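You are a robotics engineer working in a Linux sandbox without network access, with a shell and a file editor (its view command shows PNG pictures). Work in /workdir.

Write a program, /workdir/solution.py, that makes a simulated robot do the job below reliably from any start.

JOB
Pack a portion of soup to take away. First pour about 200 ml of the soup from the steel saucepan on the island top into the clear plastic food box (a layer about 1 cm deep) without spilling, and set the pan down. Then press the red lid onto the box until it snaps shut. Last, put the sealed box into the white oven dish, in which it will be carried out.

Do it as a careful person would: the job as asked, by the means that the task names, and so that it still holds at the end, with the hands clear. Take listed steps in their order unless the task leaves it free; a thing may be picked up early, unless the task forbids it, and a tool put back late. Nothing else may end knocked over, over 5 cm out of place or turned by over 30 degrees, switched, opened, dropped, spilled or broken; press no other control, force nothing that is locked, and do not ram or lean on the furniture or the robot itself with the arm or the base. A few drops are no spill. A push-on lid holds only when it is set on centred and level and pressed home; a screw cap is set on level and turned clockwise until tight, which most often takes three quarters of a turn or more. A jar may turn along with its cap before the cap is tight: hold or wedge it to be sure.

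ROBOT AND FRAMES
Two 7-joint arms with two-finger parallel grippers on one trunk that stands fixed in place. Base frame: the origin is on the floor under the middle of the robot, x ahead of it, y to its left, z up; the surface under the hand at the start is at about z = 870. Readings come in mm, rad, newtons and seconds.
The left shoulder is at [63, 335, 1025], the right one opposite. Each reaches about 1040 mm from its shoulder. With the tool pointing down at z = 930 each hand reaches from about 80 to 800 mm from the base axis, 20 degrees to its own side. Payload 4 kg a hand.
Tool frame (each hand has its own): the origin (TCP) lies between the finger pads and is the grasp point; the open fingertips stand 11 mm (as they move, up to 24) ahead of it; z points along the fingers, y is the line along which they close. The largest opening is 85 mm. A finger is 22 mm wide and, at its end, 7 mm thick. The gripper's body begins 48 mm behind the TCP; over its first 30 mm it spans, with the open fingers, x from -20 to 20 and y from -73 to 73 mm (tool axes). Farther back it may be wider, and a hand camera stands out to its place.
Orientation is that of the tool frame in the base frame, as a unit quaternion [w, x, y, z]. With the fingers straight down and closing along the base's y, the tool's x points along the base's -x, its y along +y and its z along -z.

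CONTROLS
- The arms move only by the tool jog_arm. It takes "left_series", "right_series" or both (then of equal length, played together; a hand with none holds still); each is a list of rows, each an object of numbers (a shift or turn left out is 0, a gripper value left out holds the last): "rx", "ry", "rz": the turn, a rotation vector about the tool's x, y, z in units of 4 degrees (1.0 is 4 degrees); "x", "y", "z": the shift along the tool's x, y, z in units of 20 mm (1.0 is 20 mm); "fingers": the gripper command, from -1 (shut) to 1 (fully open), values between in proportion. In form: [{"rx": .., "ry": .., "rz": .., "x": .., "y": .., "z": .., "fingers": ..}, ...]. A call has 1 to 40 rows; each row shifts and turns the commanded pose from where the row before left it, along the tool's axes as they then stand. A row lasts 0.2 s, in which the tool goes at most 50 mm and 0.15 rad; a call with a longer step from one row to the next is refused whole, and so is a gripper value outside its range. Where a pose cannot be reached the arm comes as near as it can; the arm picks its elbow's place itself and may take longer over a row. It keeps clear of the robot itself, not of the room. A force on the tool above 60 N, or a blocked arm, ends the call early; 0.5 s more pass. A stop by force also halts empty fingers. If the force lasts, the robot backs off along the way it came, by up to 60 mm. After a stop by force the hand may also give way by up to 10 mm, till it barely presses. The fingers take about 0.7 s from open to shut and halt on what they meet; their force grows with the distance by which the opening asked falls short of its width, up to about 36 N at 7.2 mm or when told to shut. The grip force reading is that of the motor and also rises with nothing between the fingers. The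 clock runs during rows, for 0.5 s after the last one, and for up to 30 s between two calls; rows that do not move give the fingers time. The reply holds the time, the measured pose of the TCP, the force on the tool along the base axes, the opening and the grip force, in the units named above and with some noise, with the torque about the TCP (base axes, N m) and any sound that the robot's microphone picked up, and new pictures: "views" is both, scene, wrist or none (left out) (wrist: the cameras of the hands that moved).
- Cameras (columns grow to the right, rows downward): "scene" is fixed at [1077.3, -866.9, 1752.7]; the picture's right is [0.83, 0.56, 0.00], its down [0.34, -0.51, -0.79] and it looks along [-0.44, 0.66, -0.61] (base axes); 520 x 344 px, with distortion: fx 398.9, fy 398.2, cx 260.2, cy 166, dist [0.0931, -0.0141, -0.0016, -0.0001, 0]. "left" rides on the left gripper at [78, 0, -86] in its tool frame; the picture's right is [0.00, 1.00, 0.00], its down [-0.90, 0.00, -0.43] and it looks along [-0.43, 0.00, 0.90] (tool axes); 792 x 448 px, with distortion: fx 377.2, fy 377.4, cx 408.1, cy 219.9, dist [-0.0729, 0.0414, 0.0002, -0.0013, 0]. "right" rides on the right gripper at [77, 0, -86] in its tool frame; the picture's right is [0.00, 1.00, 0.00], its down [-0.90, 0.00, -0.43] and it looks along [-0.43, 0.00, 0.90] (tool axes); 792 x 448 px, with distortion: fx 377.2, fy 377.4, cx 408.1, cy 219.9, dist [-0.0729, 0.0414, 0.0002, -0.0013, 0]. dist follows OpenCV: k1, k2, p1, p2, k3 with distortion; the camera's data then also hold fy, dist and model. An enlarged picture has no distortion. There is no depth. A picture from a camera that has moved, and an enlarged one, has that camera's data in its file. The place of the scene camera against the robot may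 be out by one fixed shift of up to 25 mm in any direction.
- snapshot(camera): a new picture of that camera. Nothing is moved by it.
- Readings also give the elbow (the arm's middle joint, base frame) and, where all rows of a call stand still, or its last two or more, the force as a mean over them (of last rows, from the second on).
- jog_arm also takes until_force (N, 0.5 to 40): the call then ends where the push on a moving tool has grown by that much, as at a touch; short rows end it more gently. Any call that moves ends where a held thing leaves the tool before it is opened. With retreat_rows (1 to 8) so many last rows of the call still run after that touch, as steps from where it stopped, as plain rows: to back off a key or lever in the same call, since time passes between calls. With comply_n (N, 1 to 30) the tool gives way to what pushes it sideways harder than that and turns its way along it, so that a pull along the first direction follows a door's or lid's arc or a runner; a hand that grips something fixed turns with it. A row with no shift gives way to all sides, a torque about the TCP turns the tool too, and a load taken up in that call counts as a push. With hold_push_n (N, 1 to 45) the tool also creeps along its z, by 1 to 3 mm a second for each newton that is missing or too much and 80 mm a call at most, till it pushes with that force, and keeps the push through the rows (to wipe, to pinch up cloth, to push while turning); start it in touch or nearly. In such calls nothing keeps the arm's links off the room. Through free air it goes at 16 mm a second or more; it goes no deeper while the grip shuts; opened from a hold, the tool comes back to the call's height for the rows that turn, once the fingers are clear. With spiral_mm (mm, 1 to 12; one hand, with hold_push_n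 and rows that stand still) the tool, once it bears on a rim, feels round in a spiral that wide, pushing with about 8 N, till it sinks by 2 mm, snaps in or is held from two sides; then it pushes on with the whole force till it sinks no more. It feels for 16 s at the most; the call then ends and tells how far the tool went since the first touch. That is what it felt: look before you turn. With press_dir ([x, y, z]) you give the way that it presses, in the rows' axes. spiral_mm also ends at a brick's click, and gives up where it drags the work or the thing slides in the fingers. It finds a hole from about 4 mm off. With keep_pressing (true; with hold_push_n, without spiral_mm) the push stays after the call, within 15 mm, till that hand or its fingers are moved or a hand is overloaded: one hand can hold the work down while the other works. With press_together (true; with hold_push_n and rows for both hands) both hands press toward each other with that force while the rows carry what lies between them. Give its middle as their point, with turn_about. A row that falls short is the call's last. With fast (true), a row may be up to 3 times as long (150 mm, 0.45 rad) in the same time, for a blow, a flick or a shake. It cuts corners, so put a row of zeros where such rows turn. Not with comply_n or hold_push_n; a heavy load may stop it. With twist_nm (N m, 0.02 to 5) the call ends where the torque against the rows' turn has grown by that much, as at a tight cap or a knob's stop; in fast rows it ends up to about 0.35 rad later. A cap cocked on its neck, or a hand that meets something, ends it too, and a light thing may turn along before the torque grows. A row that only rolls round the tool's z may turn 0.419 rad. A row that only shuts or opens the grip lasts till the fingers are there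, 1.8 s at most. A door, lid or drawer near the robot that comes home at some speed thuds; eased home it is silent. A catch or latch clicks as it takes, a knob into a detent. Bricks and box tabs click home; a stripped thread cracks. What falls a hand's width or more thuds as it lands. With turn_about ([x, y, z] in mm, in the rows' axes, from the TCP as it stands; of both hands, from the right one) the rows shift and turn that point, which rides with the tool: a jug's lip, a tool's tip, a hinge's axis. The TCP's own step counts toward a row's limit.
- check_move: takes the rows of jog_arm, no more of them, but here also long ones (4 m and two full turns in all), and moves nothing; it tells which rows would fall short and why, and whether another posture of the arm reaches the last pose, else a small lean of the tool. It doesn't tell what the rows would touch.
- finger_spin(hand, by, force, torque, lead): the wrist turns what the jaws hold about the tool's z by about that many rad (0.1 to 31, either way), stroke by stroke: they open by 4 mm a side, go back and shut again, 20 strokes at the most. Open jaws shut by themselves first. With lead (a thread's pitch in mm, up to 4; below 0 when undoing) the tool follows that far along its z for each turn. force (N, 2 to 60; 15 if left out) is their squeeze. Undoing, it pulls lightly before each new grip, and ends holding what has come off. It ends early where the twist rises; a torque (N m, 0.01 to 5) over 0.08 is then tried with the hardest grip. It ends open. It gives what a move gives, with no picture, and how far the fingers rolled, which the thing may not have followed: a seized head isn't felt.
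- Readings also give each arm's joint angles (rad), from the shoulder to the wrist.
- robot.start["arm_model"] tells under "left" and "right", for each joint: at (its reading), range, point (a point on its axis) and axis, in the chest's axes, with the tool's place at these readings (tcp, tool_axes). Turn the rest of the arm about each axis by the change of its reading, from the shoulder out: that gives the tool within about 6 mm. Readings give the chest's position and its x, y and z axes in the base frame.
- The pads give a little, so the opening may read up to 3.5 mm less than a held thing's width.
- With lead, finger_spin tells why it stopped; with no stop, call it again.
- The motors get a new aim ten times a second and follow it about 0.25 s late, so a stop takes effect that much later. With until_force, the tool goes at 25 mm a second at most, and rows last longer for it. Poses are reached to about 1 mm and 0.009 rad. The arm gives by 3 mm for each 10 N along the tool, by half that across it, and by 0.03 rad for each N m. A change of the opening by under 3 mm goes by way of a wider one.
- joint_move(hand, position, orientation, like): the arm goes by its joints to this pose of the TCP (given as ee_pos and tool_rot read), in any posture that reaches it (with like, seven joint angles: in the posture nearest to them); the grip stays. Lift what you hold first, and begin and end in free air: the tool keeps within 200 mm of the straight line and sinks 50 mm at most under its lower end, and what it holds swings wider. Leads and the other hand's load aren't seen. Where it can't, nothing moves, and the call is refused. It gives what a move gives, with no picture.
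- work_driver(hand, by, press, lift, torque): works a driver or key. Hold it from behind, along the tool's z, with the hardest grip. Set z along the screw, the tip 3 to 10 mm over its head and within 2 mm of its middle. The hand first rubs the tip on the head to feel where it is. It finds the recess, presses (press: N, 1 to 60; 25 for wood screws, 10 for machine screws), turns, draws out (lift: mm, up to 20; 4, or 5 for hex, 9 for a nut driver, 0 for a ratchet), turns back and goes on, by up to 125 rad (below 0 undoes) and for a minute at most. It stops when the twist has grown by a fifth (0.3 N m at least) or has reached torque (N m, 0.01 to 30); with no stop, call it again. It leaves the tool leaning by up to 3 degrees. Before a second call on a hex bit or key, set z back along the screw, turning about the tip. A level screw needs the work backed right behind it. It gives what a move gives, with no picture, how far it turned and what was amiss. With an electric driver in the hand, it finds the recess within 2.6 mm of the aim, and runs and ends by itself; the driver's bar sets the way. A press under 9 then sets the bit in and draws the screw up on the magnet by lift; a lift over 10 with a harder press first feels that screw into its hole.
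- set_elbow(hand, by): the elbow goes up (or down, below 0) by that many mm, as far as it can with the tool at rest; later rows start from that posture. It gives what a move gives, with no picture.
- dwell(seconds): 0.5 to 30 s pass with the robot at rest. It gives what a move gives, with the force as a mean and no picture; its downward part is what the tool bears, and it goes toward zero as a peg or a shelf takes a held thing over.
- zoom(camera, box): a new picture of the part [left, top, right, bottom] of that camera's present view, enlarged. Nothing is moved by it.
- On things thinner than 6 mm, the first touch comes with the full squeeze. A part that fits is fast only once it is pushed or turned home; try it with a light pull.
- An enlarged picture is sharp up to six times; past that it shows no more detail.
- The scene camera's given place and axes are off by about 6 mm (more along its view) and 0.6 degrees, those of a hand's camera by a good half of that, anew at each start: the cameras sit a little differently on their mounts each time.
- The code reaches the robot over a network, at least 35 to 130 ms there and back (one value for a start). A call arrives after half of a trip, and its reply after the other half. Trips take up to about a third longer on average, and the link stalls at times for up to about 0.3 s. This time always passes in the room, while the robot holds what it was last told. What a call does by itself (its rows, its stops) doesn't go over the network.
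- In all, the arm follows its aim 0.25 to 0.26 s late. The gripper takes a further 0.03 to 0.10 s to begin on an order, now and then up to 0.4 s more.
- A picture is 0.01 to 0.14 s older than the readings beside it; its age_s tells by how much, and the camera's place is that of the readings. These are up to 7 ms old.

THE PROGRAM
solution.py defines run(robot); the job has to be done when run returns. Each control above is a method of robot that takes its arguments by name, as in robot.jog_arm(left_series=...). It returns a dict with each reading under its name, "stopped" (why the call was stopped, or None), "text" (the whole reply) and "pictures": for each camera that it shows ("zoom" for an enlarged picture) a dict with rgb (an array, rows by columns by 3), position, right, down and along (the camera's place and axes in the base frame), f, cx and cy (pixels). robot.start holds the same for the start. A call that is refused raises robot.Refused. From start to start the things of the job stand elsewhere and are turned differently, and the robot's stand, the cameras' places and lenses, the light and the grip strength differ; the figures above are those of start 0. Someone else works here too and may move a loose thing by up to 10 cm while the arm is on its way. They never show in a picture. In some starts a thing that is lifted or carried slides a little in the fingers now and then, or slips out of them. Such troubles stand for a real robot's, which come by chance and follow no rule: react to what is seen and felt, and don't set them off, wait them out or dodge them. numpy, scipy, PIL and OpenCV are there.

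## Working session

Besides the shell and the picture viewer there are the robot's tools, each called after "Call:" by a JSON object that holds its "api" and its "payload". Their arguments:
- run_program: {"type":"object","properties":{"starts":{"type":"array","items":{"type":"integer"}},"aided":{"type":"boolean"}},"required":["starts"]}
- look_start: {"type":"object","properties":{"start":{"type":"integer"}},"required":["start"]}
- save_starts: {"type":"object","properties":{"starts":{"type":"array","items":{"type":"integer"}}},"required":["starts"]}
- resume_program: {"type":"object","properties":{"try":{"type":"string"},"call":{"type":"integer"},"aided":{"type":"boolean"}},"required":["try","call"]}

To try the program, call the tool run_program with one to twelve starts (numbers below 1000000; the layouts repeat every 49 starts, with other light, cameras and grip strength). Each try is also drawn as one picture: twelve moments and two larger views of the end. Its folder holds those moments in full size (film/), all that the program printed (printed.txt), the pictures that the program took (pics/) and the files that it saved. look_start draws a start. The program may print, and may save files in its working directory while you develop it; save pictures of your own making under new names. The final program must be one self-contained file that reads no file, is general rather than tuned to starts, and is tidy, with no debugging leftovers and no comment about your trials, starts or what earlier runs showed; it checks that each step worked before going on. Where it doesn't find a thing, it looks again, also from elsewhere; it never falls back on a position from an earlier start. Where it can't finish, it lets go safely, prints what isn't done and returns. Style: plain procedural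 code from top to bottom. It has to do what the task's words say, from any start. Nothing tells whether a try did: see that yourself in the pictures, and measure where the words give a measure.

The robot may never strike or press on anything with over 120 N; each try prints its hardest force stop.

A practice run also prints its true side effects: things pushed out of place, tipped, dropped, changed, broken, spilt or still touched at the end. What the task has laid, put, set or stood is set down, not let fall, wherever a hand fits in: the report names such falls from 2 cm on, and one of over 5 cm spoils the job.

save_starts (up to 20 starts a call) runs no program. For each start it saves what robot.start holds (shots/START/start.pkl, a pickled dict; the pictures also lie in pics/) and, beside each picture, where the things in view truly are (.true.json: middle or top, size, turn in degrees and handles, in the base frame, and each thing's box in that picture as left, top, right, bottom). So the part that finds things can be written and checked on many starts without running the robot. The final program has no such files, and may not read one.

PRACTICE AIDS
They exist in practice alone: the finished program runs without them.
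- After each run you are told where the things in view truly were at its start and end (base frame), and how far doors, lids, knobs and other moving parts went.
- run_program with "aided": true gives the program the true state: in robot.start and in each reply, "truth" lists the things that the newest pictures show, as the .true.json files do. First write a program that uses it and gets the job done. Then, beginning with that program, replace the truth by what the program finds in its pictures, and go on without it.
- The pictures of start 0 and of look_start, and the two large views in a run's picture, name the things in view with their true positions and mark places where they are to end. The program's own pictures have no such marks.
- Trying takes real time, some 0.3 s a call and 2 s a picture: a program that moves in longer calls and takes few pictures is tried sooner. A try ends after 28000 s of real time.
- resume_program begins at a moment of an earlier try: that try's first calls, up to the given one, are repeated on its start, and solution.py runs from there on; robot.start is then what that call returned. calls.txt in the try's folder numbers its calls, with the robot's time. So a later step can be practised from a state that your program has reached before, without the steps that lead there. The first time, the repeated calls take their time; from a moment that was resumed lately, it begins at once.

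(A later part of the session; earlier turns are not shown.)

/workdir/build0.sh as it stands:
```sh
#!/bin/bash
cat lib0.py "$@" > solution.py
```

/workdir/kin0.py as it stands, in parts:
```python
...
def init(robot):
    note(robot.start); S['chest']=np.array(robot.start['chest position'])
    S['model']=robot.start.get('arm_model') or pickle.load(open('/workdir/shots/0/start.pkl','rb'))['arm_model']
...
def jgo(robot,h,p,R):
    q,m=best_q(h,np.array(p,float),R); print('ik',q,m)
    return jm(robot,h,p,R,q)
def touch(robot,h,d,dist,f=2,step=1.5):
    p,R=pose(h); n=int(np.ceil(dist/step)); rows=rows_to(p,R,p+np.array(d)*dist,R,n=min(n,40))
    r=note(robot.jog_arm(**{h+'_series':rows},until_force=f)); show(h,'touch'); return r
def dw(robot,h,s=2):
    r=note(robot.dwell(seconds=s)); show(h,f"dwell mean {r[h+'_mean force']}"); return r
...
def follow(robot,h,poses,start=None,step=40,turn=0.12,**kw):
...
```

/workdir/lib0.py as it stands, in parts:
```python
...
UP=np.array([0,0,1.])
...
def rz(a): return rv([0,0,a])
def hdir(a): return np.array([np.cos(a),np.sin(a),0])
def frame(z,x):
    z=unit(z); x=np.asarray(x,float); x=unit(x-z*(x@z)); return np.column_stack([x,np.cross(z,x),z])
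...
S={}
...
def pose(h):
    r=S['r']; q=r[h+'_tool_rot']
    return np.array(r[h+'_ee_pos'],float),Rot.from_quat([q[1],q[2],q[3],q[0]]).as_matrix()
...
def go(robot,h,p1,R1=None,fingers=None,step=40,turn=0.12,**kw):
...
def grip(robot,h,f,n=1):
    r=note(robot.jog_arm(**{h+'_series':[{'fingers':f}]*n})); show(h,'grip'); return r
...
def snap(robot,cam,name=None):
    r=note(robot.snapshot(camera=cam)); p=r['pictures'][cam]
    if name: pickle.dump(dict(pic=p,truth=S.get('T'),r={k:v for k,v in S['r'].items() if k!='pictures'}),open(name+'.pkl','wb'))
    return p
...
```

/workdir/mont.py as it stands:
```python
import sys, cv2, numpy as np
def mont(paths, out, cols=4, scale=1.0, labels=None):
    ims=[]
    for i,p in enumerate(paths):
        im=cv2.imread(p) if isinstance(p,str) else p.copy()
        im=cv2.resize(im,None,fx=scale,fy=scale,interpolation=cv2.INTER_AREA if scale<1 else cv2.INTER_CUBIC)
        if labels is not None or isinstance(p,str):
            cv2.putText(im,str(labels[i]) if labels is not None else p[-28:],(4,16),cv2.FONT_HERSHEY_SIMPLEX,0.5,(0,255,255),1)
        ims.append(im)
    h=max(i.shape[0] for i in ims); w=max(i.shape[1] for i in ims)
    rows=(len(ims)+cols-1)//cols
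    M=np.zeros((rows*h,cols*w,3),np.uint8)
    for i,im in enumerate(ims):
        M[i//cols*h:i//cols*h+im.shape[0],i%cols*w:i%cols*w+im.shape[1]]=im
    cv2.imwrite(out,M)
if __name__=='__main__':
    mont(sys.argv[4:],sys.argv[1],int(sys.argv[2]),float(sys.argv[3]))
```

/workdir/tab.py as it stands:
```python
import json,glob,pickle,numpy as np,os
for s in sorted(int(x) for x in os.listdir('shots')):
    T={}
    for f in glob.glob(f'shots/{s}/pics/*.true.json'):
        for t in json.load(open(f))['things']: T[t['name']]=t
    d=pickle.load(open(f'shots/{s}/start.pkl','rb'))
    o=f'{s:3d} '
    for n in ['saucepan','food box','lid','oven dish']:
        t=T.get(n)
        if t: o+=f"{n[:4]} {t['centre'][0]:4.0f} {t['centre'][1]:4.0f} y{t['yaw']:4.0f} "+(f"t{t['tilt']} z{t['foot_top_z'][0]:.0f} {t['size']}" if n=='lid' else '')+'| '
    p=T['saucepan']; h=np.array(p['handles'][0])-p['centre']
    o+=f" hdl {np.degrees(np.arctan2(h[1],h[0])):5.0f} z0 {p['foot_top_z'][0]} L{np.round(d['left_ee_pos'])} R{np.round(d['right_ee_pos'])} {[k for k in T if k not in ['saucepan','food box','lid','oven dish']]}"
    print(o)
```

```bash
cd /workdir; R=$(ls -d runs/* | tail -1); grep -E "REL|STOP|touch|refus" $R/printed.txt | cut -c1-150
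```

```text
REL --- 57 120
touch t=12.0 right p=[ 360.1 -562.5  924.6] z=[ 0.54 -0.02 -0.84] x=[ 0.84 -0.03  0.54] F=[0.3, -0.9, 0.1] M=[0.02, 0.0, -0.02] w=55.1 g=0.0 stop=stop
REL gripped    t=14.7 tilt 0 -0.0 toolpitch 56.9 handle in tool [-44.32   0.49 -65.  ] centre [27.31 -0.82 24.75] w 24.1 g 9.6 F 0.9
REL lifted     t=16.6 tilt 10 9.8 toolpitch 57.9 handle in tool [-43.76   0.73 -63.39] centre [13.22 -0.51 36.  ] w 20.7 g 18.3 F -8.3
REL up         t=18.0 tilt 17 16.8 toolpitch 58.5 handle in tool [-44.15   1.09 -61.6 ] centre [ 1.61  0.23 43.78] w 20.7 g 20.1 F -10.1
REL 5 s        t=23.6 tilt 17 16.5 toolpitch 58.5 handle in tool [-44.78   0.81 -62.11] centre [ 1.83  0.24 43.8 ] w 20.7 g 19.9 F -11.3
REL side       t=26.1 tilt 16 16.3 toolpitch 58.1 handle in tool [-45.04  -0.52 -61.46] centre [ 0.77 -0.32 43.57] w 20.7 g 19.5 F -13.3
REL back       t=28.6 tilt 16 16.8 toolpitch 58.0 handle in tool [-44.29  -0.13 -61.45] centre [ 0.43  0.3  44.39] w 20.7 g 19.9 F -12.0
REL 10 s       t=39.3 tilt 16 16.1 toolpitch 57.5 handle in tool [-44.83   0.57 -61.43] centre [ 0.34 -0.56 44.46] w 20.7 g 20.6 F -11.9
REL --- 62 125
touch t=53.5 right p=[ 348.9 -562.3  921.9] z=[ 0.47 -0.03 -0.88] x=[ 0.88 -0.05  0.47] F=[0.4, -0.7, 0.1] M=[0.02, 0.03, -0.02] w=55.5 g=0.0 stop=sto
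REL gripped    t=56.6 tilt 0 -0.0 toolpitch 61.9 handle in tool [-43.51   0.55 -60.68] centre [35.74 -0.68 22.51] w 23.8 g 9.1 F 0.6
REL lifted     t=59.2 tilt 10 10.3 toolpitch 62.1 handle in tool [-41.42  -0.14 -61.54] centre [22.16 -1.49 34.37] w 22.1 g 13.2 F -5.7
REL up         t=60.8 tilt 17 16.8 toolpitch 62.5 handle in tool [-41.32  -0.   -59.55] centre [11.54 -1.47 42.45] w 19.6 g 19.3 F -9.2
REL 5 s        t=66.4 tilt 17 16.5 toolpitch 61.9 handle in tool [-41.86  -0.15 -60.02] centre [10.87 -1.48 43.01] w 19.6 g 19.8 F -8.5
REL side       t=69.0 tilt 16 16.5 toolpitch 61.5 handle in tool [-41.51   0.08 -59.77] centre [10.32 -0.48 43.5 ] w 19.6 g 19.8 F -7.3
REL back       t=71.5 tilt 17 17.2 toolpitch 62.4 handle in tool [-42.23  -0.05 -59.59] centre [ 9.99 -0.66 43.4 ] w 19.6 g 19.5 F -5.6
REL 10 s       t=82.2 tilt 17 17.2 toolpitch 62.2 handle in tool [-42.11  -0.65 -59.71] centre [ 9.85 -1.44 43.41] w 19.6 g 19.6 F -6.0
REL --- 0 0
REL gripped    t=104.5 tilt 0 -0.0 toolpitch 89.0 handle in tool [191.79  84.68  -8.01] centre [82.53 83.5  27.7 ] w 7.6 g 19.0 F 2.0
REL lifted     t=106.5 tilt 18 -3.3 toolpitch 88.8 handle in tool [191.49  87.42  22.71] centre [80.82 74.55 53.47] w 13.7 g 20.2 F -10.7
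  print(f"REL {tag:10s} t={r['time']:.1f} tilt {t['tilt']} {np.degrees(np.arctan2(v[2],np.hypot(v[0],v[1])))-18.3:.1f} toolpitch {np.degrees(np.arcsin
REL up         t=107.9 tilt 28 -7.8 toolpitch nan handle in tool [186.72  86.01  60.  ] centre [75.47 64.77 81.  ] w 15.5 g 20.2 F -8.7
REL 5 s        t=113.5 tilt 28 -7.8 toolpitch 89.9 handle in tool [186.71  86.07  60.47] centre [75.46 64.61 81.25] w 15.5 g 20.0 F -7.2
REL side       t=116.1 tilt 25 -8.4 toolpitch 89.8 handle in tool [186.82  86.8   61.58] centre [74.64 66.67 81.82] w 13.4 g 20.1 F -8.9
REL back       t=118.5 tilt 26 -8.8 toolpitch 89.7 handle in tool [185.26  87.49  65.97] centre [73.15 66.48 84.62] w 13.1 g 20.0 F -6.8
REL 10 s       t=129.1 tilt 26 -8.8 toolpitch 89.7 handle in tool [185.16  87.57  65.95] centre [73.05 66.51 84.55] w 13.1 g 19.9 F -6.3
```

```bash
cd /workdir; cat > e9.py <<'E'
def rel(robot,tag):
    snap(robot,'right'); t=S['T']['saucepan']; p,R=pose('right'); r=S['r']
    c=np.array(t['centre']); h=np.array(t['handles'][0]); v=R.T@(h-c)
    S['log'].append(f"{tag}:{np.degrees(np.arctan2(v[0],v[2]))+180-18.3+36.6:.1f}({r['right_gripper_width']},{r['right_contact_force'][2]:.0f})")
def run(robot):
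    init(robot); T=S['T']; out=[]
    import io,contextlib
    with contextlib.redirect_stdout(open('log.txt','w')):
      go(robot,'left',pose('left')[0]+[0,200,0])
      for a,r0 in [(44,117),(42,135)]:
        snap(robot,'scene'); S['log']=[]
        pan=np.array(T['saucepan']['centre']); u=hdir(np.radians(T['saucepan']['yaw'])); c=pan-83*u; c[2]=870
        a=np.radians(a)
        g=c+r0*u+[0,0,82]; R=frame(-u*np.cos(a)-UP*np.sin(a),UP)
        if jgo(robot,'right',g+[0,0,130],R) is None: break
        go(robot,'right',g+[0,0,15],R,fingers=0.0); touch(robot,'right',[0,0,-1],40)
        grip(robot,'right',-1); dw(robot,'right',1)
        p,R=pose('right'); rel(robot,'grip'); gg=S['r']['right_finger_force']
        go(robot,'right',p+[0,0,50],step=8); rel(robot,'lift')
        p1,R1=pose('right')
        for k in range(3):
            dw(robot,'right',5); rel(robot,'wait')
            follow(robot,'right',[(p1+[50,0,20],rz(0.4)@R1),(p1,R1)],step=15,turn=0.06); rel(robot,'move')
        go(robot,'right',p+[0,0,30],R,step=10); go(robot,'right',p,R,step=5); grip(robot,'right',0); go(robot,'right',p+[0,0,120],R)
        out.append(f"g={gg} r0={r0} "+' '.join(S['log']))
    print('\n'.join(out))
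E
./build0.sh kin0.py e9.py
```

```text
(no output)
```

Call:
{"api": "run_program", "payload": {"starts": [0,1,2,5,8,9], "aided": true}}

```text
start 0: the program ran to its end; ended at 98 s after 51 calls; force stops 1, the hardest at 67 N; side effects: none; picture: runs/017_start0/film.png
truly, at the start (base frame, mm): saucepan middle [480.0, -446.0, 919.0], turned -134.0 degrees; food box middle [522.0, -12.0, 900.0], turned -88.0 degrees; oven dish middle [909.0, 31.0, 900.0], turned -129.0 degrees; lid middle [390.0, 270.0, 883.0], turned 180.0 degrees
truly, at the end (base frame, mm): saucepan middle [476.0, -453.0, 919.0], turned -132.0 degrees; food box middle [522.0, -12.0, 900.0], turned -88.0 degrees; oven dish middle [909.0, 31.0, 900.0], turned -129.0 degrees; lid middle [390.0, 270.0, 883.0], turned 180.0 degrees
g=36.1 r0=117 grip:44.3(20.0,0) lift:44.2(0.0,-0) wait:44.2(0.0,-1) move:44.1(0.0,1) wait:44.3(0.0,1) move:44.0(0.0,-0) wait:44.2(0.0,0) move:44.0(0.0,0)
g=35.3 r0=135 grip:42.2(20.4,-1) lift:39.8(19.7,-12) wait:39.6(19.7,-12) move:39.8(19.7,-12) wait:39.6(19.7,-13) move:39.2(19.7,-12) wait:39.6(19.7,-12) move:39.2(19.7,-12)

start 1: the program ran to its end; ended at 2 s after 3 calls; force stops 0; side effects: none; picture: runs/017_start1/film.png
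truly, at the start (base frame, mm): saucepan middle [504.0, -523.0, 919.0], turned -65.0 degrees; food box middle [355.0, -144.0, 900.0], turned 74.0 degrees; oven dish middle [843.0, -1.0, 900.0], turned -54.0 degrees; lid middle [340.0, 220.0, 883.0], turned 180.0 degrees
truly, at the end (base frame, mm): saucepan middle [504.0, -523.0, 919.0], turned -65.0 degrees; food box middle [355.0, -144.0, 900.0], turned 74.0 degrees; oven dish middle [843.0, -1.0, 900.0], turned -54.0 degrees; lid middle [340.0, 220.0, 883.0], turned 180.0 degrees

start 2: the program ran to its end; ended at 97 s after 51 calls; force stops 0; side effects: none; picture: runs/017_start2/film.png
truly, at the start (base frame, mm): saucepan middle [397.0, -564.0, 919.0], turned 178.0 degrees; food box middle [353.0, -113.0, 900.0], turned -174.0 degrees; oven dish middle [750.0, 97.0, 900.0], turned -11.0 degrees; lid middle [340.0, 270.0, 883.0], turned 180.0 degrees
truly, at the end (base frame, mm): saucepan middle [433.0, -555.0, 919.0], turned -162.0 degrees; food box middle [353.0, -113.0, 900.0], turned -174.0 degrees; oven dish middle [750.0, 97.0, 900.0], turned -11.0 degrees; lid middle [340.0, 270.0, 883.0], turned 180.0 degrees
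g=19.7 r0=117 grip:44.1(20.2,1) lift:41.3(20.9,-12) wait:41.3(20.9,-13) move:41.7(20.9,-12) wait:41.5(20.9,-12) move:41.3(20.9,-13) wait:41.1(20.9,-12) move:41.4(20.9,-12)
g=19.2 r0=135 grip:42.1(20.5,0) lift:34.1(19.4,-10) wait:34.3(19.4,-9) move:34.0(20.0,-5) wait:34.1(20.0,-5) move:37.4(19.6,-5) wait:37.6(19.6,-6) move:43.6(0.0,1)

start 5: the program ran to its end; ended at 3 s after 3 calls; force stops 0; side effects: none; picture: runs/017_start5/film.png
truly, at the start (base frame, mm): saucepan middle [516.0, -492.0, 919.0], turned -66.0 degrees; food box middle [438.0, -155.0, 900.0], turned 74.0 degrees; oven dish middle [894.0, 33.0, 900.0], turned 29.0 degrees; lid middle [390.0, 320.0, 883.0], turned 180.0 degrees
truly, at the end (base frame, mm): saucepan middle [516.0, -492.0, 919.0], turned -66.0 degrees; food box middle [438.0, -155.0, 900.0], turned 74.0 degrees; oven dish middle [894.0, 33.0, 900.0], turned 29.0 degrees; lid middle [390.0, 320.0, 883.0], turned 180.0 degrees

start 8: the program ran to its end; ended at 99 s after 51 calls; force stops 0; side effects: none; picture: runs/017_start8/film.png
truly, at the start (base frame, mm): saucepan middle [616.0, -355.0, 919.0], turned 162.0 degrees; food box middle [474.0, -48.0, 900.0], turned 141.0 degrees; oven dish middle [977.0, 5.0, 900.0], turned -105.0 degrees; lid middle [390.0, 220.0, 883.0], turned 180.0 degrees
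truly, at the end (base frame, mm): saucepan middle [618.0, -325.0, 919.0], turned 149.0 degrees; food box middle [474.0, -48.0, 900.0], turned 141.0 degrees; oven dish middle [977.0, 5.0, 900.0], turned -105.0 degrees; lid middle [390.0, 220.0, 883.0], turned 180.0 degrees; wooden spoon middle [993.0, -320.0, 878.0], turned 180.0 degrees
g=39.8 r0=117 grip:44.3(20.0,-0) lift:44.3(20.0,-12) wait:43.6(20.0,-10) move:43.7(20.0,-13) wait:43.3(20.0,-12) move:43.4(20.5,-12) wait:43.3(20.5,-12) move:43.1(20.5,-12)
g=38.9 r0=135 grip:42.1(20.2,2) lift:41.4(1.2,0) wait:41.9(0.2,-0) move:41.9(0.2,-0) wait:41.9(0.2,0) move:41.2(0.2,0) wait:41.2(0.2,-0) move:41.8(0.2,1)

start 9: the program ran to its end; ended at 100 s after 51 calls; force stops 0; side effects: none; picture: runs/017_start9/film.png
truly, at the start (base frame, mm): saucepan middle [474.0, -566.0, 919.0], turned -136.0 degrees; food box middle [430.0, -157.0, 900.0], turned 125.0 degrees; oven dish middle [789.0, 47.0, 900.0], turned -77.0 degrees; lid middle [390.0, 220.0, 883.0], turned 180.0 degrees
truly, at the end (base frame, mm): saucepan middle [473.0, -569.0, 919.0], turned -136.0 degrees; food box middle [430.0, -157.0, 900.0], turned 125.0 degrees; oven dish middle [789.0, 47.0, 900.0], turned -77.0 degrees; lid middle [390.0, 220.0, 883.0], turned 180.0 degrees
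g=40.7 r0=117 grip:44.2(19.9,1) lift:43.8(19.9,-12) wait:43.9(19.9,-12) move:43.9(19.9,-12) wait:43.9(19.9,-12) move:43.6(19.9,-12) wait:43.8(19.9,-12) move:43.9(19.9,-13)
g=39.9 r0=135 grip:42.3(20.0,0) lift:42.1(20.0,-12) wait:41.6(20.0,-13) move:41.5(20.0,-11) wait:41.4(20.0,-12) move:41.7(20.0,-12) wait:41.7(20.0,-12) move:41.6(20.0,-12)
```

```bash
cd /workdir
cat > solution.py <<'E'
def run(robot):
    r=robot.jog_arm(right_series=[{'fingers':-1}]*8)
    r=robot.dwell(seconds=1)
    print('G',r['right_finger_force'])
E
```

```text
(no output)
```

Call:
{"api": "run_program", "payload": {"starts": [10,11,12,13,14,15,16,17,18,19,20,21], "aided": true}}

```text
start 10: the program ran to its end; ended at 4 s after 2 calls; force stops 0; side effects: none; picture: runs/018_start10/film.png
truly, at the start (base frame, mm): saucepan middle [532.0, -401.0, 919.0], turned -54.0 degrees; food box middle [499.0, 44.0, 900.0], turned 79.0 degrees; oven dish middle [974.0, 101.0, 900.0], turned 6.0 degrees; lid middle [440.0, 270.0, 883.0], turned 180.0 degrees
truly, at the end (base frame, mm): saucepan middle [532.0, -401.0, 919.0], turned -54.0 degrees; food box middle [499.0, 44.0, 900.0], turned 79.0 degrees; oven dish middle [974.0, 101.0, 900.0], turned 6.0 degrees; lid middle [440.0, 270.0, 883.0], turned 180.0 degrees
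G 25.2

start 11: the program ran to its end; ended at 5 s after 2 calls; force stops 0; side effects: none; picture: runs/018_start11/film.png
truly, at the start (base frame, mm): saucepan middle [500.0, -500.0, 919.0], turned -62.0 degrees; food box middle [458.0, -122.0, 900.0], turned 76.0 degrees; oven dish middle [883.0, -16.0, 900.0], turned -133.0 degrees; lid middle [390.0, 270.0, 883.0], turned 180.0 degrees
truly, at the end (base frame, mm): saucepan middle [500.0, -500.0, 919.0], turned -62.0 degrees; food box middle [458.0, -122.0, 900.0], turned 76.0 degrees; oven dish middle [883.0, -16.0, 900.0], turned -133.0 degrees; lid middle [390.0, 270.0, 883.0], turned 180.0 degrees
G 17.7

start 12: the program ran to its end; ended at 4 s after 2 calls; force stops 0; side effects: none; picture: runs/018_start12/film.png
truly, at the start (base frame, mm): saucepan middle [493.0, -374.0, 919.0], turned -109.0 degrees; food box middle [498.0, 86.0, 900.0], turned 102.0 degrees; oven dish middle [866.0, -76.0, 900.0], turned -154.0 degrees; lid middle [390.0, 320.0, 883.0], turned 180.0 degrees
truly, at the end (base frame, mm): saucepan middle [493.0, -374.0, 919.0], turned -109.0 degrees; food box middle [498.0, 86.0, 900.0], turned 102.0 degrees; oven dish middle [866.0, -76.0, 900.0], turned -154.0 degrees; lid middle [390.0, 320.0, 883.0], turned 180.0 degrees
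G 15.4

start 13: the program ran to its end; ended at 5 s after 2 calls; force stops 0; side effects: none; picture: runs/018_start13/film.png
truly, at the start (base frame, mm): saucepan middle [417.0, -298.0, 919.0], turned 95.0 degrees; food box middle [375.0, 27.0, 900.0], turned -101.0 degrees; oven dish middle [856.0, 42.0, 900.0], turned -1.0 degrees; lid middle [340.0, 270.0, 883.0], turned 180.0 degrees
truly, at the end (base frame, mm): saucepan middle [417.0, -298.0, 919.0], turned 95.0 degrees; food box middle [375.0, 27.0, 900.0], turned -101.0 degrees; oven dish middle [856.0, 42.0, 900.0], turned -1.0 degrees; lid middle [340.0, 270.0, 883.0], turned 180.0 degrees
G 22.8

start 14: the program ran to its end; ended at 4 s after 2 calls; force stops 0; side effects: none; picture: runs/018_start14/film.png
truly, at the start (base frame, mm): saucepan middle [481.0, -392.0, 919.0], turned -36.0 degrees; food box middle [541.0, -50.0, 900.0], turned -114.0 degrees; oven dish middle [956.0, 104.0, 900.0], turned -131.0 degrees; lid middle [390.0, 270.0, 883.0], turned 180.0 degrees
truly, at the end (base frame, mm): saucepan middle [481.0, -392.0, 919.0], turned -36.0 degrees; food box middle [541.0, -50.0, 900.0], turned -114.0 degrees; oven dish middle [956.0, 104.0, 900.0], turned -131.0 degrees; lid middle [390.0, 270.0, 883.0], turned 180.0 degrees
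G 27.9

start 15: the program ran to its end; ended at 4 s after 2 calls; force stops 0; side effects: none; picture: runs/018_start15/film.png
truly, at the start (base frame, mm): saucepan middle [463.0, -551.0, 919.0], turned -98.0 degrees; food box middle [430.0, -104.0, 900.0], turned 113.0 degrees; oven dish middle [898.0, 113.0, 900.0], turned 149.0 degrees; lid middle [390.0, 220.0, 883.0], turned 180.0 degrees
truly, at the end (base frame, mm): saucepan middle [463.0, -551.0, 919.0], turned -98.0 degrees; food box middle [430.0, -104.0, 900.0], turned 113.0 degrees; oven dish middle [898.0, 113.0, 900.0], turned 149.0 degrees; lid middle [390.0, 220.0, 883.0], turned 180.0 degrees
G 18.1

start 16: the program ran to its end; ended at 4 s after 2 calls; force stops 0; side effects: none; picture: runs/018_start16/film.png
truly, at the start (base frame, mm): saucepan middle [611.0, 226.0, 919.0], turned -156.0 degrees; food box middle [346.0, 353.0, 900.0], turned -52.0 degrees; oven dish middle [535.0, 901.0, 900.0], turned 22.0 degrees; lid middle [120.0, 502.0, 883.0], turned -135.0 degrees
truly, at the end (base frame, mm): saucepan middle [611.0, 226.0, 919.0], turned -156.0 degrees; food box middle [346.0, 353.0, 900.0], turned -52.0 degrees; oven dish middle [535.0, 901.0, 900.0], turned 22.0 degrees; lid middle [120.0, 502.0, 883.0], turned -135.0 degrees
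G 29.9

start 17: the program ran to its end; ended at 5 s after 2 calls; force stops 0; side effects: none; picture: runs/018_start17/film.png
truly, at the start (base frame, mm): saucepan middle [565.0, -394.0, 919.0], turned -83.0 degrees; food box middle [546.0, 9.0, 900.0], turned 7.0 degrees; oven dish middle [832.0, 306.0, 900.0], turned 175.0 degrees; lid middle [340.0, 270.0, 883.0], turned 180.0 degrees
truly, at the end (base frame, mm): saucepan middle [565.0, -394.0, 919.0], turned -83.0 degrees; food box middle [546.0, 9.0, 900.0], turned 7.0 degrees; oven dish middle [832.0, 306.0, 900.0], turned 175.0 degrees; lid middle [340.0, 270.0, 883.0], turned 180.0 degrees
G 22.2

start 18: the program ran to its end; ended at 5 s after 2 calls; force stops 0; side effects: none; picture: runs/018_start18/film.png
truly, at the start (base frame, mm): saucepan middle [502.0, -527.0, 919.0], turned 146.0 degrees; food box middle [342.0, -10.0, 900.0], turned -93.0 degrees; oven dish middle [752.0, -56.0, 900.0], turned -37.0 degrees; lid middle [340.0, 270.0, 883.0], turned 180.0 degrees
truly, at the end (base frame, mm): saucepan middle [502.0, -527.0, 919.0], turned 146.0 degrees; food box middle [342.0, -10.0, 900.0], turned -93.0 degrees; oven dish middle [752.0, -56.0, 900.0], turned -37.0 degrees; lid middle [340.0, 270.0, 883.0], turned 180.0 degrees
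G 26.0

start 19: the program ran to its end; ended at 4 s after 2 calls; force stops 0; side effects: none; picture: runs/018_start19/film.png
truly, at the start (base frame, mm): saucepan middle [411.0, -301.0, 919.0], turned -97.0 degrees; food box middle [408.0, 30.0, 900.0], turned -15.0 degrees; oven dish middle [852.0, 193.0, 900.0], turned 104.0 degrees; lid middle [390.0, 270.0, 883.0], turned 180.0 degrees
truly, at the end (base frame, mm): saucepan middle [411.0, -301.0, 919.0], turned -97.0 degrees; food box middle [408.0, 30.0, 900.0], turned -15.0 degrees; oven dish middle [852.0, 193.0, 900.0], turned 104.0 degrees; lid middle [390.0, 270.0, 883.0], turned 180.0 degrees
G 36.5

start 20: the program ran to its end; ended at 5 s after 2 calls; force stops 0; side effects: none; picture: runs/018_start20/film.png
truly, at the start (base frame, mm): saucepan middle [513.0, -483.0, 919.0], turned -133.0 degrees; food box middle [431.0, -53.0, 900.0], turned 57.0 degrees; oven dish middle [895.0, -58.0, 900.0], turned 5.0 degrees; lid middle [390.0, 270.0, 883.0], turned 180.0 degrees
truly, at the end (base frame, mm): saucepan middle [513.0, -483.0, 919.0], turned -133.0 degrees; food box middle [431.0, -53.0, 900.0], turned 57.0 degrees; oven dish middle [895.0, -58.0, 900.0], turned 5.0 degrees; lid middle [390.0, 270.0, 883.0], turned 180.0 degrees
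G 26.2

start 21: the program ran to its end; ended at 4 s after 2 calls; force stops 0; side effects: none; picture: runs/018_start21/film.png
truly, at the start (base frame, mm): saucepan middle [570.0, -653.0, 919.0], turned -154.0 degrees; food box middle [741.0, -214.0, 900.0], turned -180.0 degrees; oven dish middle [726.0, 125.0, 900.0], turned 83.0 degrees; lid middle [440.0, 270.0, 883.0], turned 180.0 degrees
truly, at the end (base frame, mm): saucepan middle [570.0, -653.0, 919.0], turned -154.0 degrees; food box middle [741.0, -214.0, 900.0], turned -180.0 degrees; oven dish middle [726.0, 125.0, 900.0], turned 83.0 degrees; lid middle [440.0, 270.0, 883.0], turned 180.0 degrees
G 16.9
```

```bash
cd /workdir; ls; cat lib0.py; cat kin0.py; cat build0.sh last.sh
```

```text
build0.sh
e1.py
e2.py
e3.py
e4.py
e5.py
e6.py
e7.py
e8.py
e9.py
kin0.py
last.sh
lib0.py
mont.py
pics
runs
shots
solution.py
start0
tab.py
view
vt.py
import numpy as np, cv2, pickle, time
from scipy.spatial.transform import Rotation as Rot
np.set_printoptions(precision=2, suppress=True, linewidth=200)
UP=np.array([0,0,1.])
def unit(v):
    v=np.asarray(v,float); return v/np.linalg.norm(v)
def rv(v): return Rot.from_rotvec(v).as_matrix()
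def logm(R): return Rot.from_matrix(R).as_rotvec()
def rz(a): return rv([0,0,a])
def hdir(a): return np.array([np.cos(a),np.sin(a),0])
def frame(z,x):
    z=unit(z); x=np.asarray(x,float); x=unit(x-z*(x@z)); return np.column_stack([x,np.cross(z,x),z])
def quat(R):
    q=Rot.from_matrix(R).as_quat(); return [float(q[3]),float(q[0]),float(q[1]),float(q[2])]
S={}
def note(r):
    if 'left_ee_pos' in r or 'right_ee_pos' in r: S['r']={**S.get('r',{}),**r}
    for t in r.get('truth') or []: S.setdefault('T',{})[t['name']]=t
    return r
def pose(h):
    r=S['r']; q=r[h+'_tool_rot']
    return np.array(r[h+'_ee_pos'],float),Rot.from_quat([q[1],q[2],q[3],q[0]]).as_matrix()
def rows_to(p,R,p1,R1,step=40,turn=0.12,n=None):
    w=logm(R.T@R1)
    n=n or max(1,int(np.ceil(max(np.linalg.norm(p1-p)/step,np.linalg.norm(w)/turn))))
    rows=[]
    for i in range(n):
        d=(R@rv(w*i/n)).T@(p1-p)/n/20; t=np.degrees(w/n)/4
        rows.append(dict(x=d[0],y=d[1],z=d[2],rx=t[0],ry=t[1],rz=t[2]))
    return [{k:float(v) for k,v in r.items()} for r in rows]
def show(h,tag=''):
    r=S['r']; p,R=pose(h)
    print(f"{tag} t={r['time']:.1f} {h} p={p} z={R[:,2]} x={R[:,0]} F={r[h+'_contact_force']} M={r[h+'_torque']} w={r[h+'_gripper_width']} g={r[h+'_finger_force']} stop={str(r['stopped'])[:30]}")
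def go(robot,h,p1,R1=None,fingers=None,step=40,turn=0.12,**kw):
    p,R=pose(h); R1=R if R1 is None else R1
    rows=rows_to(p,R,np.array(p1,float),R1,step,turn)
    if fingers is not None: rows[0]['fingers']=fingers
    for i in range(0,len(rows),40):
        r=note(robot.jog_arm(**{h+'_series':rows[i:i+40]},**kw))
        if r['stopped']: break
    p,R=pose(h)
    show(h,f'go err={np.linalg.norm(p-p1):.1f},{np.degrees(np.linalg.norm(logm(R.T@R1))):.1f}')
    return r
def grip(robot,h,f,n=1):
    r=note(robot.jog_arm(**{h+'_series':[{'fingers':f}]*n})); show(h,'grip'); return r
def jm(robot,h,p,R,like=None):
    kw={} if like is None else {'like':[float(x) for x in like]}
    try:
        r=note(robot.joint_move(hand=h,position=[float(x) for x in p],orientation=quat(R),**kw)); show(h,'jm'); print('   q',r[h+'_joint angles']); return r
    except robot.Refused as e:
        print('refused',e); return None
CAMP=np.array([78,0,-86.]); CAMR=np.column_stack([[0,1,0],unit([-.9025,0,-.4308]),unit([-.4308,0,.9025])])
def cam_pose(c,along,up):
    Rc=frame(along,np.cross(-np.asarray(up,float),along))
    R=Rc@CAMR.T
    return np.asarray(c,float)-R@CAMP,R
def snap(robot,cam,name=None):
    r=note(robot.snapshot(camera=cam)); p=r['pictures'][cam]
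    if name: pickle.dump(dict(pic=p,truth=S.get('T'),r={k:v for k,v in S['r'].items() if k!='pictures'}),open(name+'.pkl','wb'))
    return p
def zoom(robot,cam,box,name=None):
    r=note(robot.zoom(camera=cam,box=[int(b) for b in box])); p=r['pictures']['zoom']
    if name: pickle.dump(dict(pic=p,truth=S.get('T'),r={k:v for k,v in S['r'].items() if k!='pictures'}),open(name+'.pkl','wb'))
    return p
def skew(a): return np.array([[0,-a[2],a[1]],[a[2],0,-a[0]],[-a[1],a[0],0]])
def fk(h,q):
    """q: (n,7). Returns tcp, R, joint points (n,7,3), axes (n,7,3)."""
    m=S['model'][h]; n=len(q); R=np.tile(np.eye(3),(n,1,1)); t=np.zeros((n,3)); P=np.zeros((n,7,3)); A=np.zeros((n,7,3))
    for j in range(7):
        a=unit(m['axis'][j]); p=np.array(m['point'][j]); K=skew(a); d=(q[:,j]-m['at'][j])[:,None,None]
        P[:,j]=R@p+t; A[:,j]=R@a
        R=R@(np.eye(3)+np.sin(d)*K+(1-np.cos(d))*(K@K)); t=P[:,j]-R@p
    c=S['chest']
    return R@np.array(m['tcp'])+t+c,R@np.array(m['tool_axes']).T,P+c,A
def ik(h,p,R,q,its=60):
    rng=np.array(S['model'][h]['range']); q=q.copy()
    for i in range(its):
        pp,RR,P,A=fk(h,q)
        e=np.hstack([(p-pp)/300,Rot.from_matrix(R@RR.transpose(0,2,1)).as_rotvec()])
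        J=np.concatenate([np.cross(A,pp[:,None]-P)/300,A],2).transpose(0,2,1)
        mar=np.minimum(q-rng[:,0],rng[:,1]-q)
        g=0.15*np.sign(rng.mean(1)-q)*np.clip(0.6-mar,0,1)*(i<its-8)
        e2=e-(J@g[...,None])[...,0]
        dq=(J.transpose(0,2,1)@np.linalg.solve(J@J.transpose(0,2,1)+0.003*np.eye(6),e2[...,None]))[...,0]+g
        dq/=np.maximum(1,np.abs(dq).max(1,keepdims=True)/0.5)
        q=np.clip(q+dq,rng[:,0],rng[:,1])
    return q,np.linalg.norm(e,axis=1),np.minimum(q-rng[:,0],rng[:,1]-q).min(1),P
def init(robot):
    note(robot.start); S['chest']=np.array(robot.start['chest position'])
    S['model']=robot.start.get('arm_model') or pickle.load(open('/workdir/shots/0/start.pkl','rb'))['arm_model']
def best_q(h,p,R,near=None):
    rng=np.array(S['model'][h]['range']); g=np.random.default_rng(0)
    q0=g.uniform(rng[:,0],rng[:,1],(60,7))*0.8
    cur=np.array(S['r'][h+'_joint angles']) if near is None else near; q0[0]=cur
    q,e,mar,P=ik(h,p,R,q0)
    sc=np.minimum(mar,0.4)-0.03*np.abs(q-cur).sum(1)-10*(e>0.01)-np.clip(1050-P[:,3,2],0,999)/100
    i=np.argmax(sc); return (q[i],mar[i]) if e[i]<0.01 else (None,0)
def jgo(robot,h,p,R):
    q,m=best_q(h,np.array(p,float),R); print('ik',q,m)
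    return jm(robot,h,p,R,q)
def touch(robot,h,d,dist,f=2,step=1.5):
    p,R=pose(h); n=int(np.ceil(dist/step)); rows=rows_to(p,R,p+np.array(d)*dist,R,n=min(n,40))
    r=note(robot.jog_arm(**{h+'_series':rows},until_force=f)); show(h,'touch'); return r
def dw(robot,h,s=2):
    r=note(robot.dwell(seconds=s)); show(h,f"dwell mean {r[h+'_mean force']}"); return r
def tr(robot,name,box=None):
    if box is None: snap(robot,'scene')
    else: zoom(robot,'scene',box)
    t=S['T'][name]; print('   TRUE',name,t['centre'],'yaw',t['yaw'],'tilt',t['tilt'],t['foot_top_z'],t.get('handles'))
    return t
def follow(robot,h,poses,start=None,step=40,turn=0.12,**kw):
    p,R=start or pose(h); rows=[]
    for p1,R1 in poses:
        rows+=rows_to(p,R,p1,R1,step,turn); p,R=p1,R1
    for i in range(0,len(rows),40):
        r=note(robot.jog_arm(**{h+'_series':rows[i:i+40]},**kw))
        if r['stopped']: print('STOP',r['stopped']); break
    return r
#!/bin/bash
cat lib0.py "$@" > solution.py
#!/bin/bash
R=$(ls -d runs/* | tail -1); cut -c1-${W:-200} $R/printed.txt | grep -v "${1:-^zzz}"; python3 mont.py view/a.png ${2:-3} ${3:-1} $(ls $R/pics/*.png | grep -v /000_)
```

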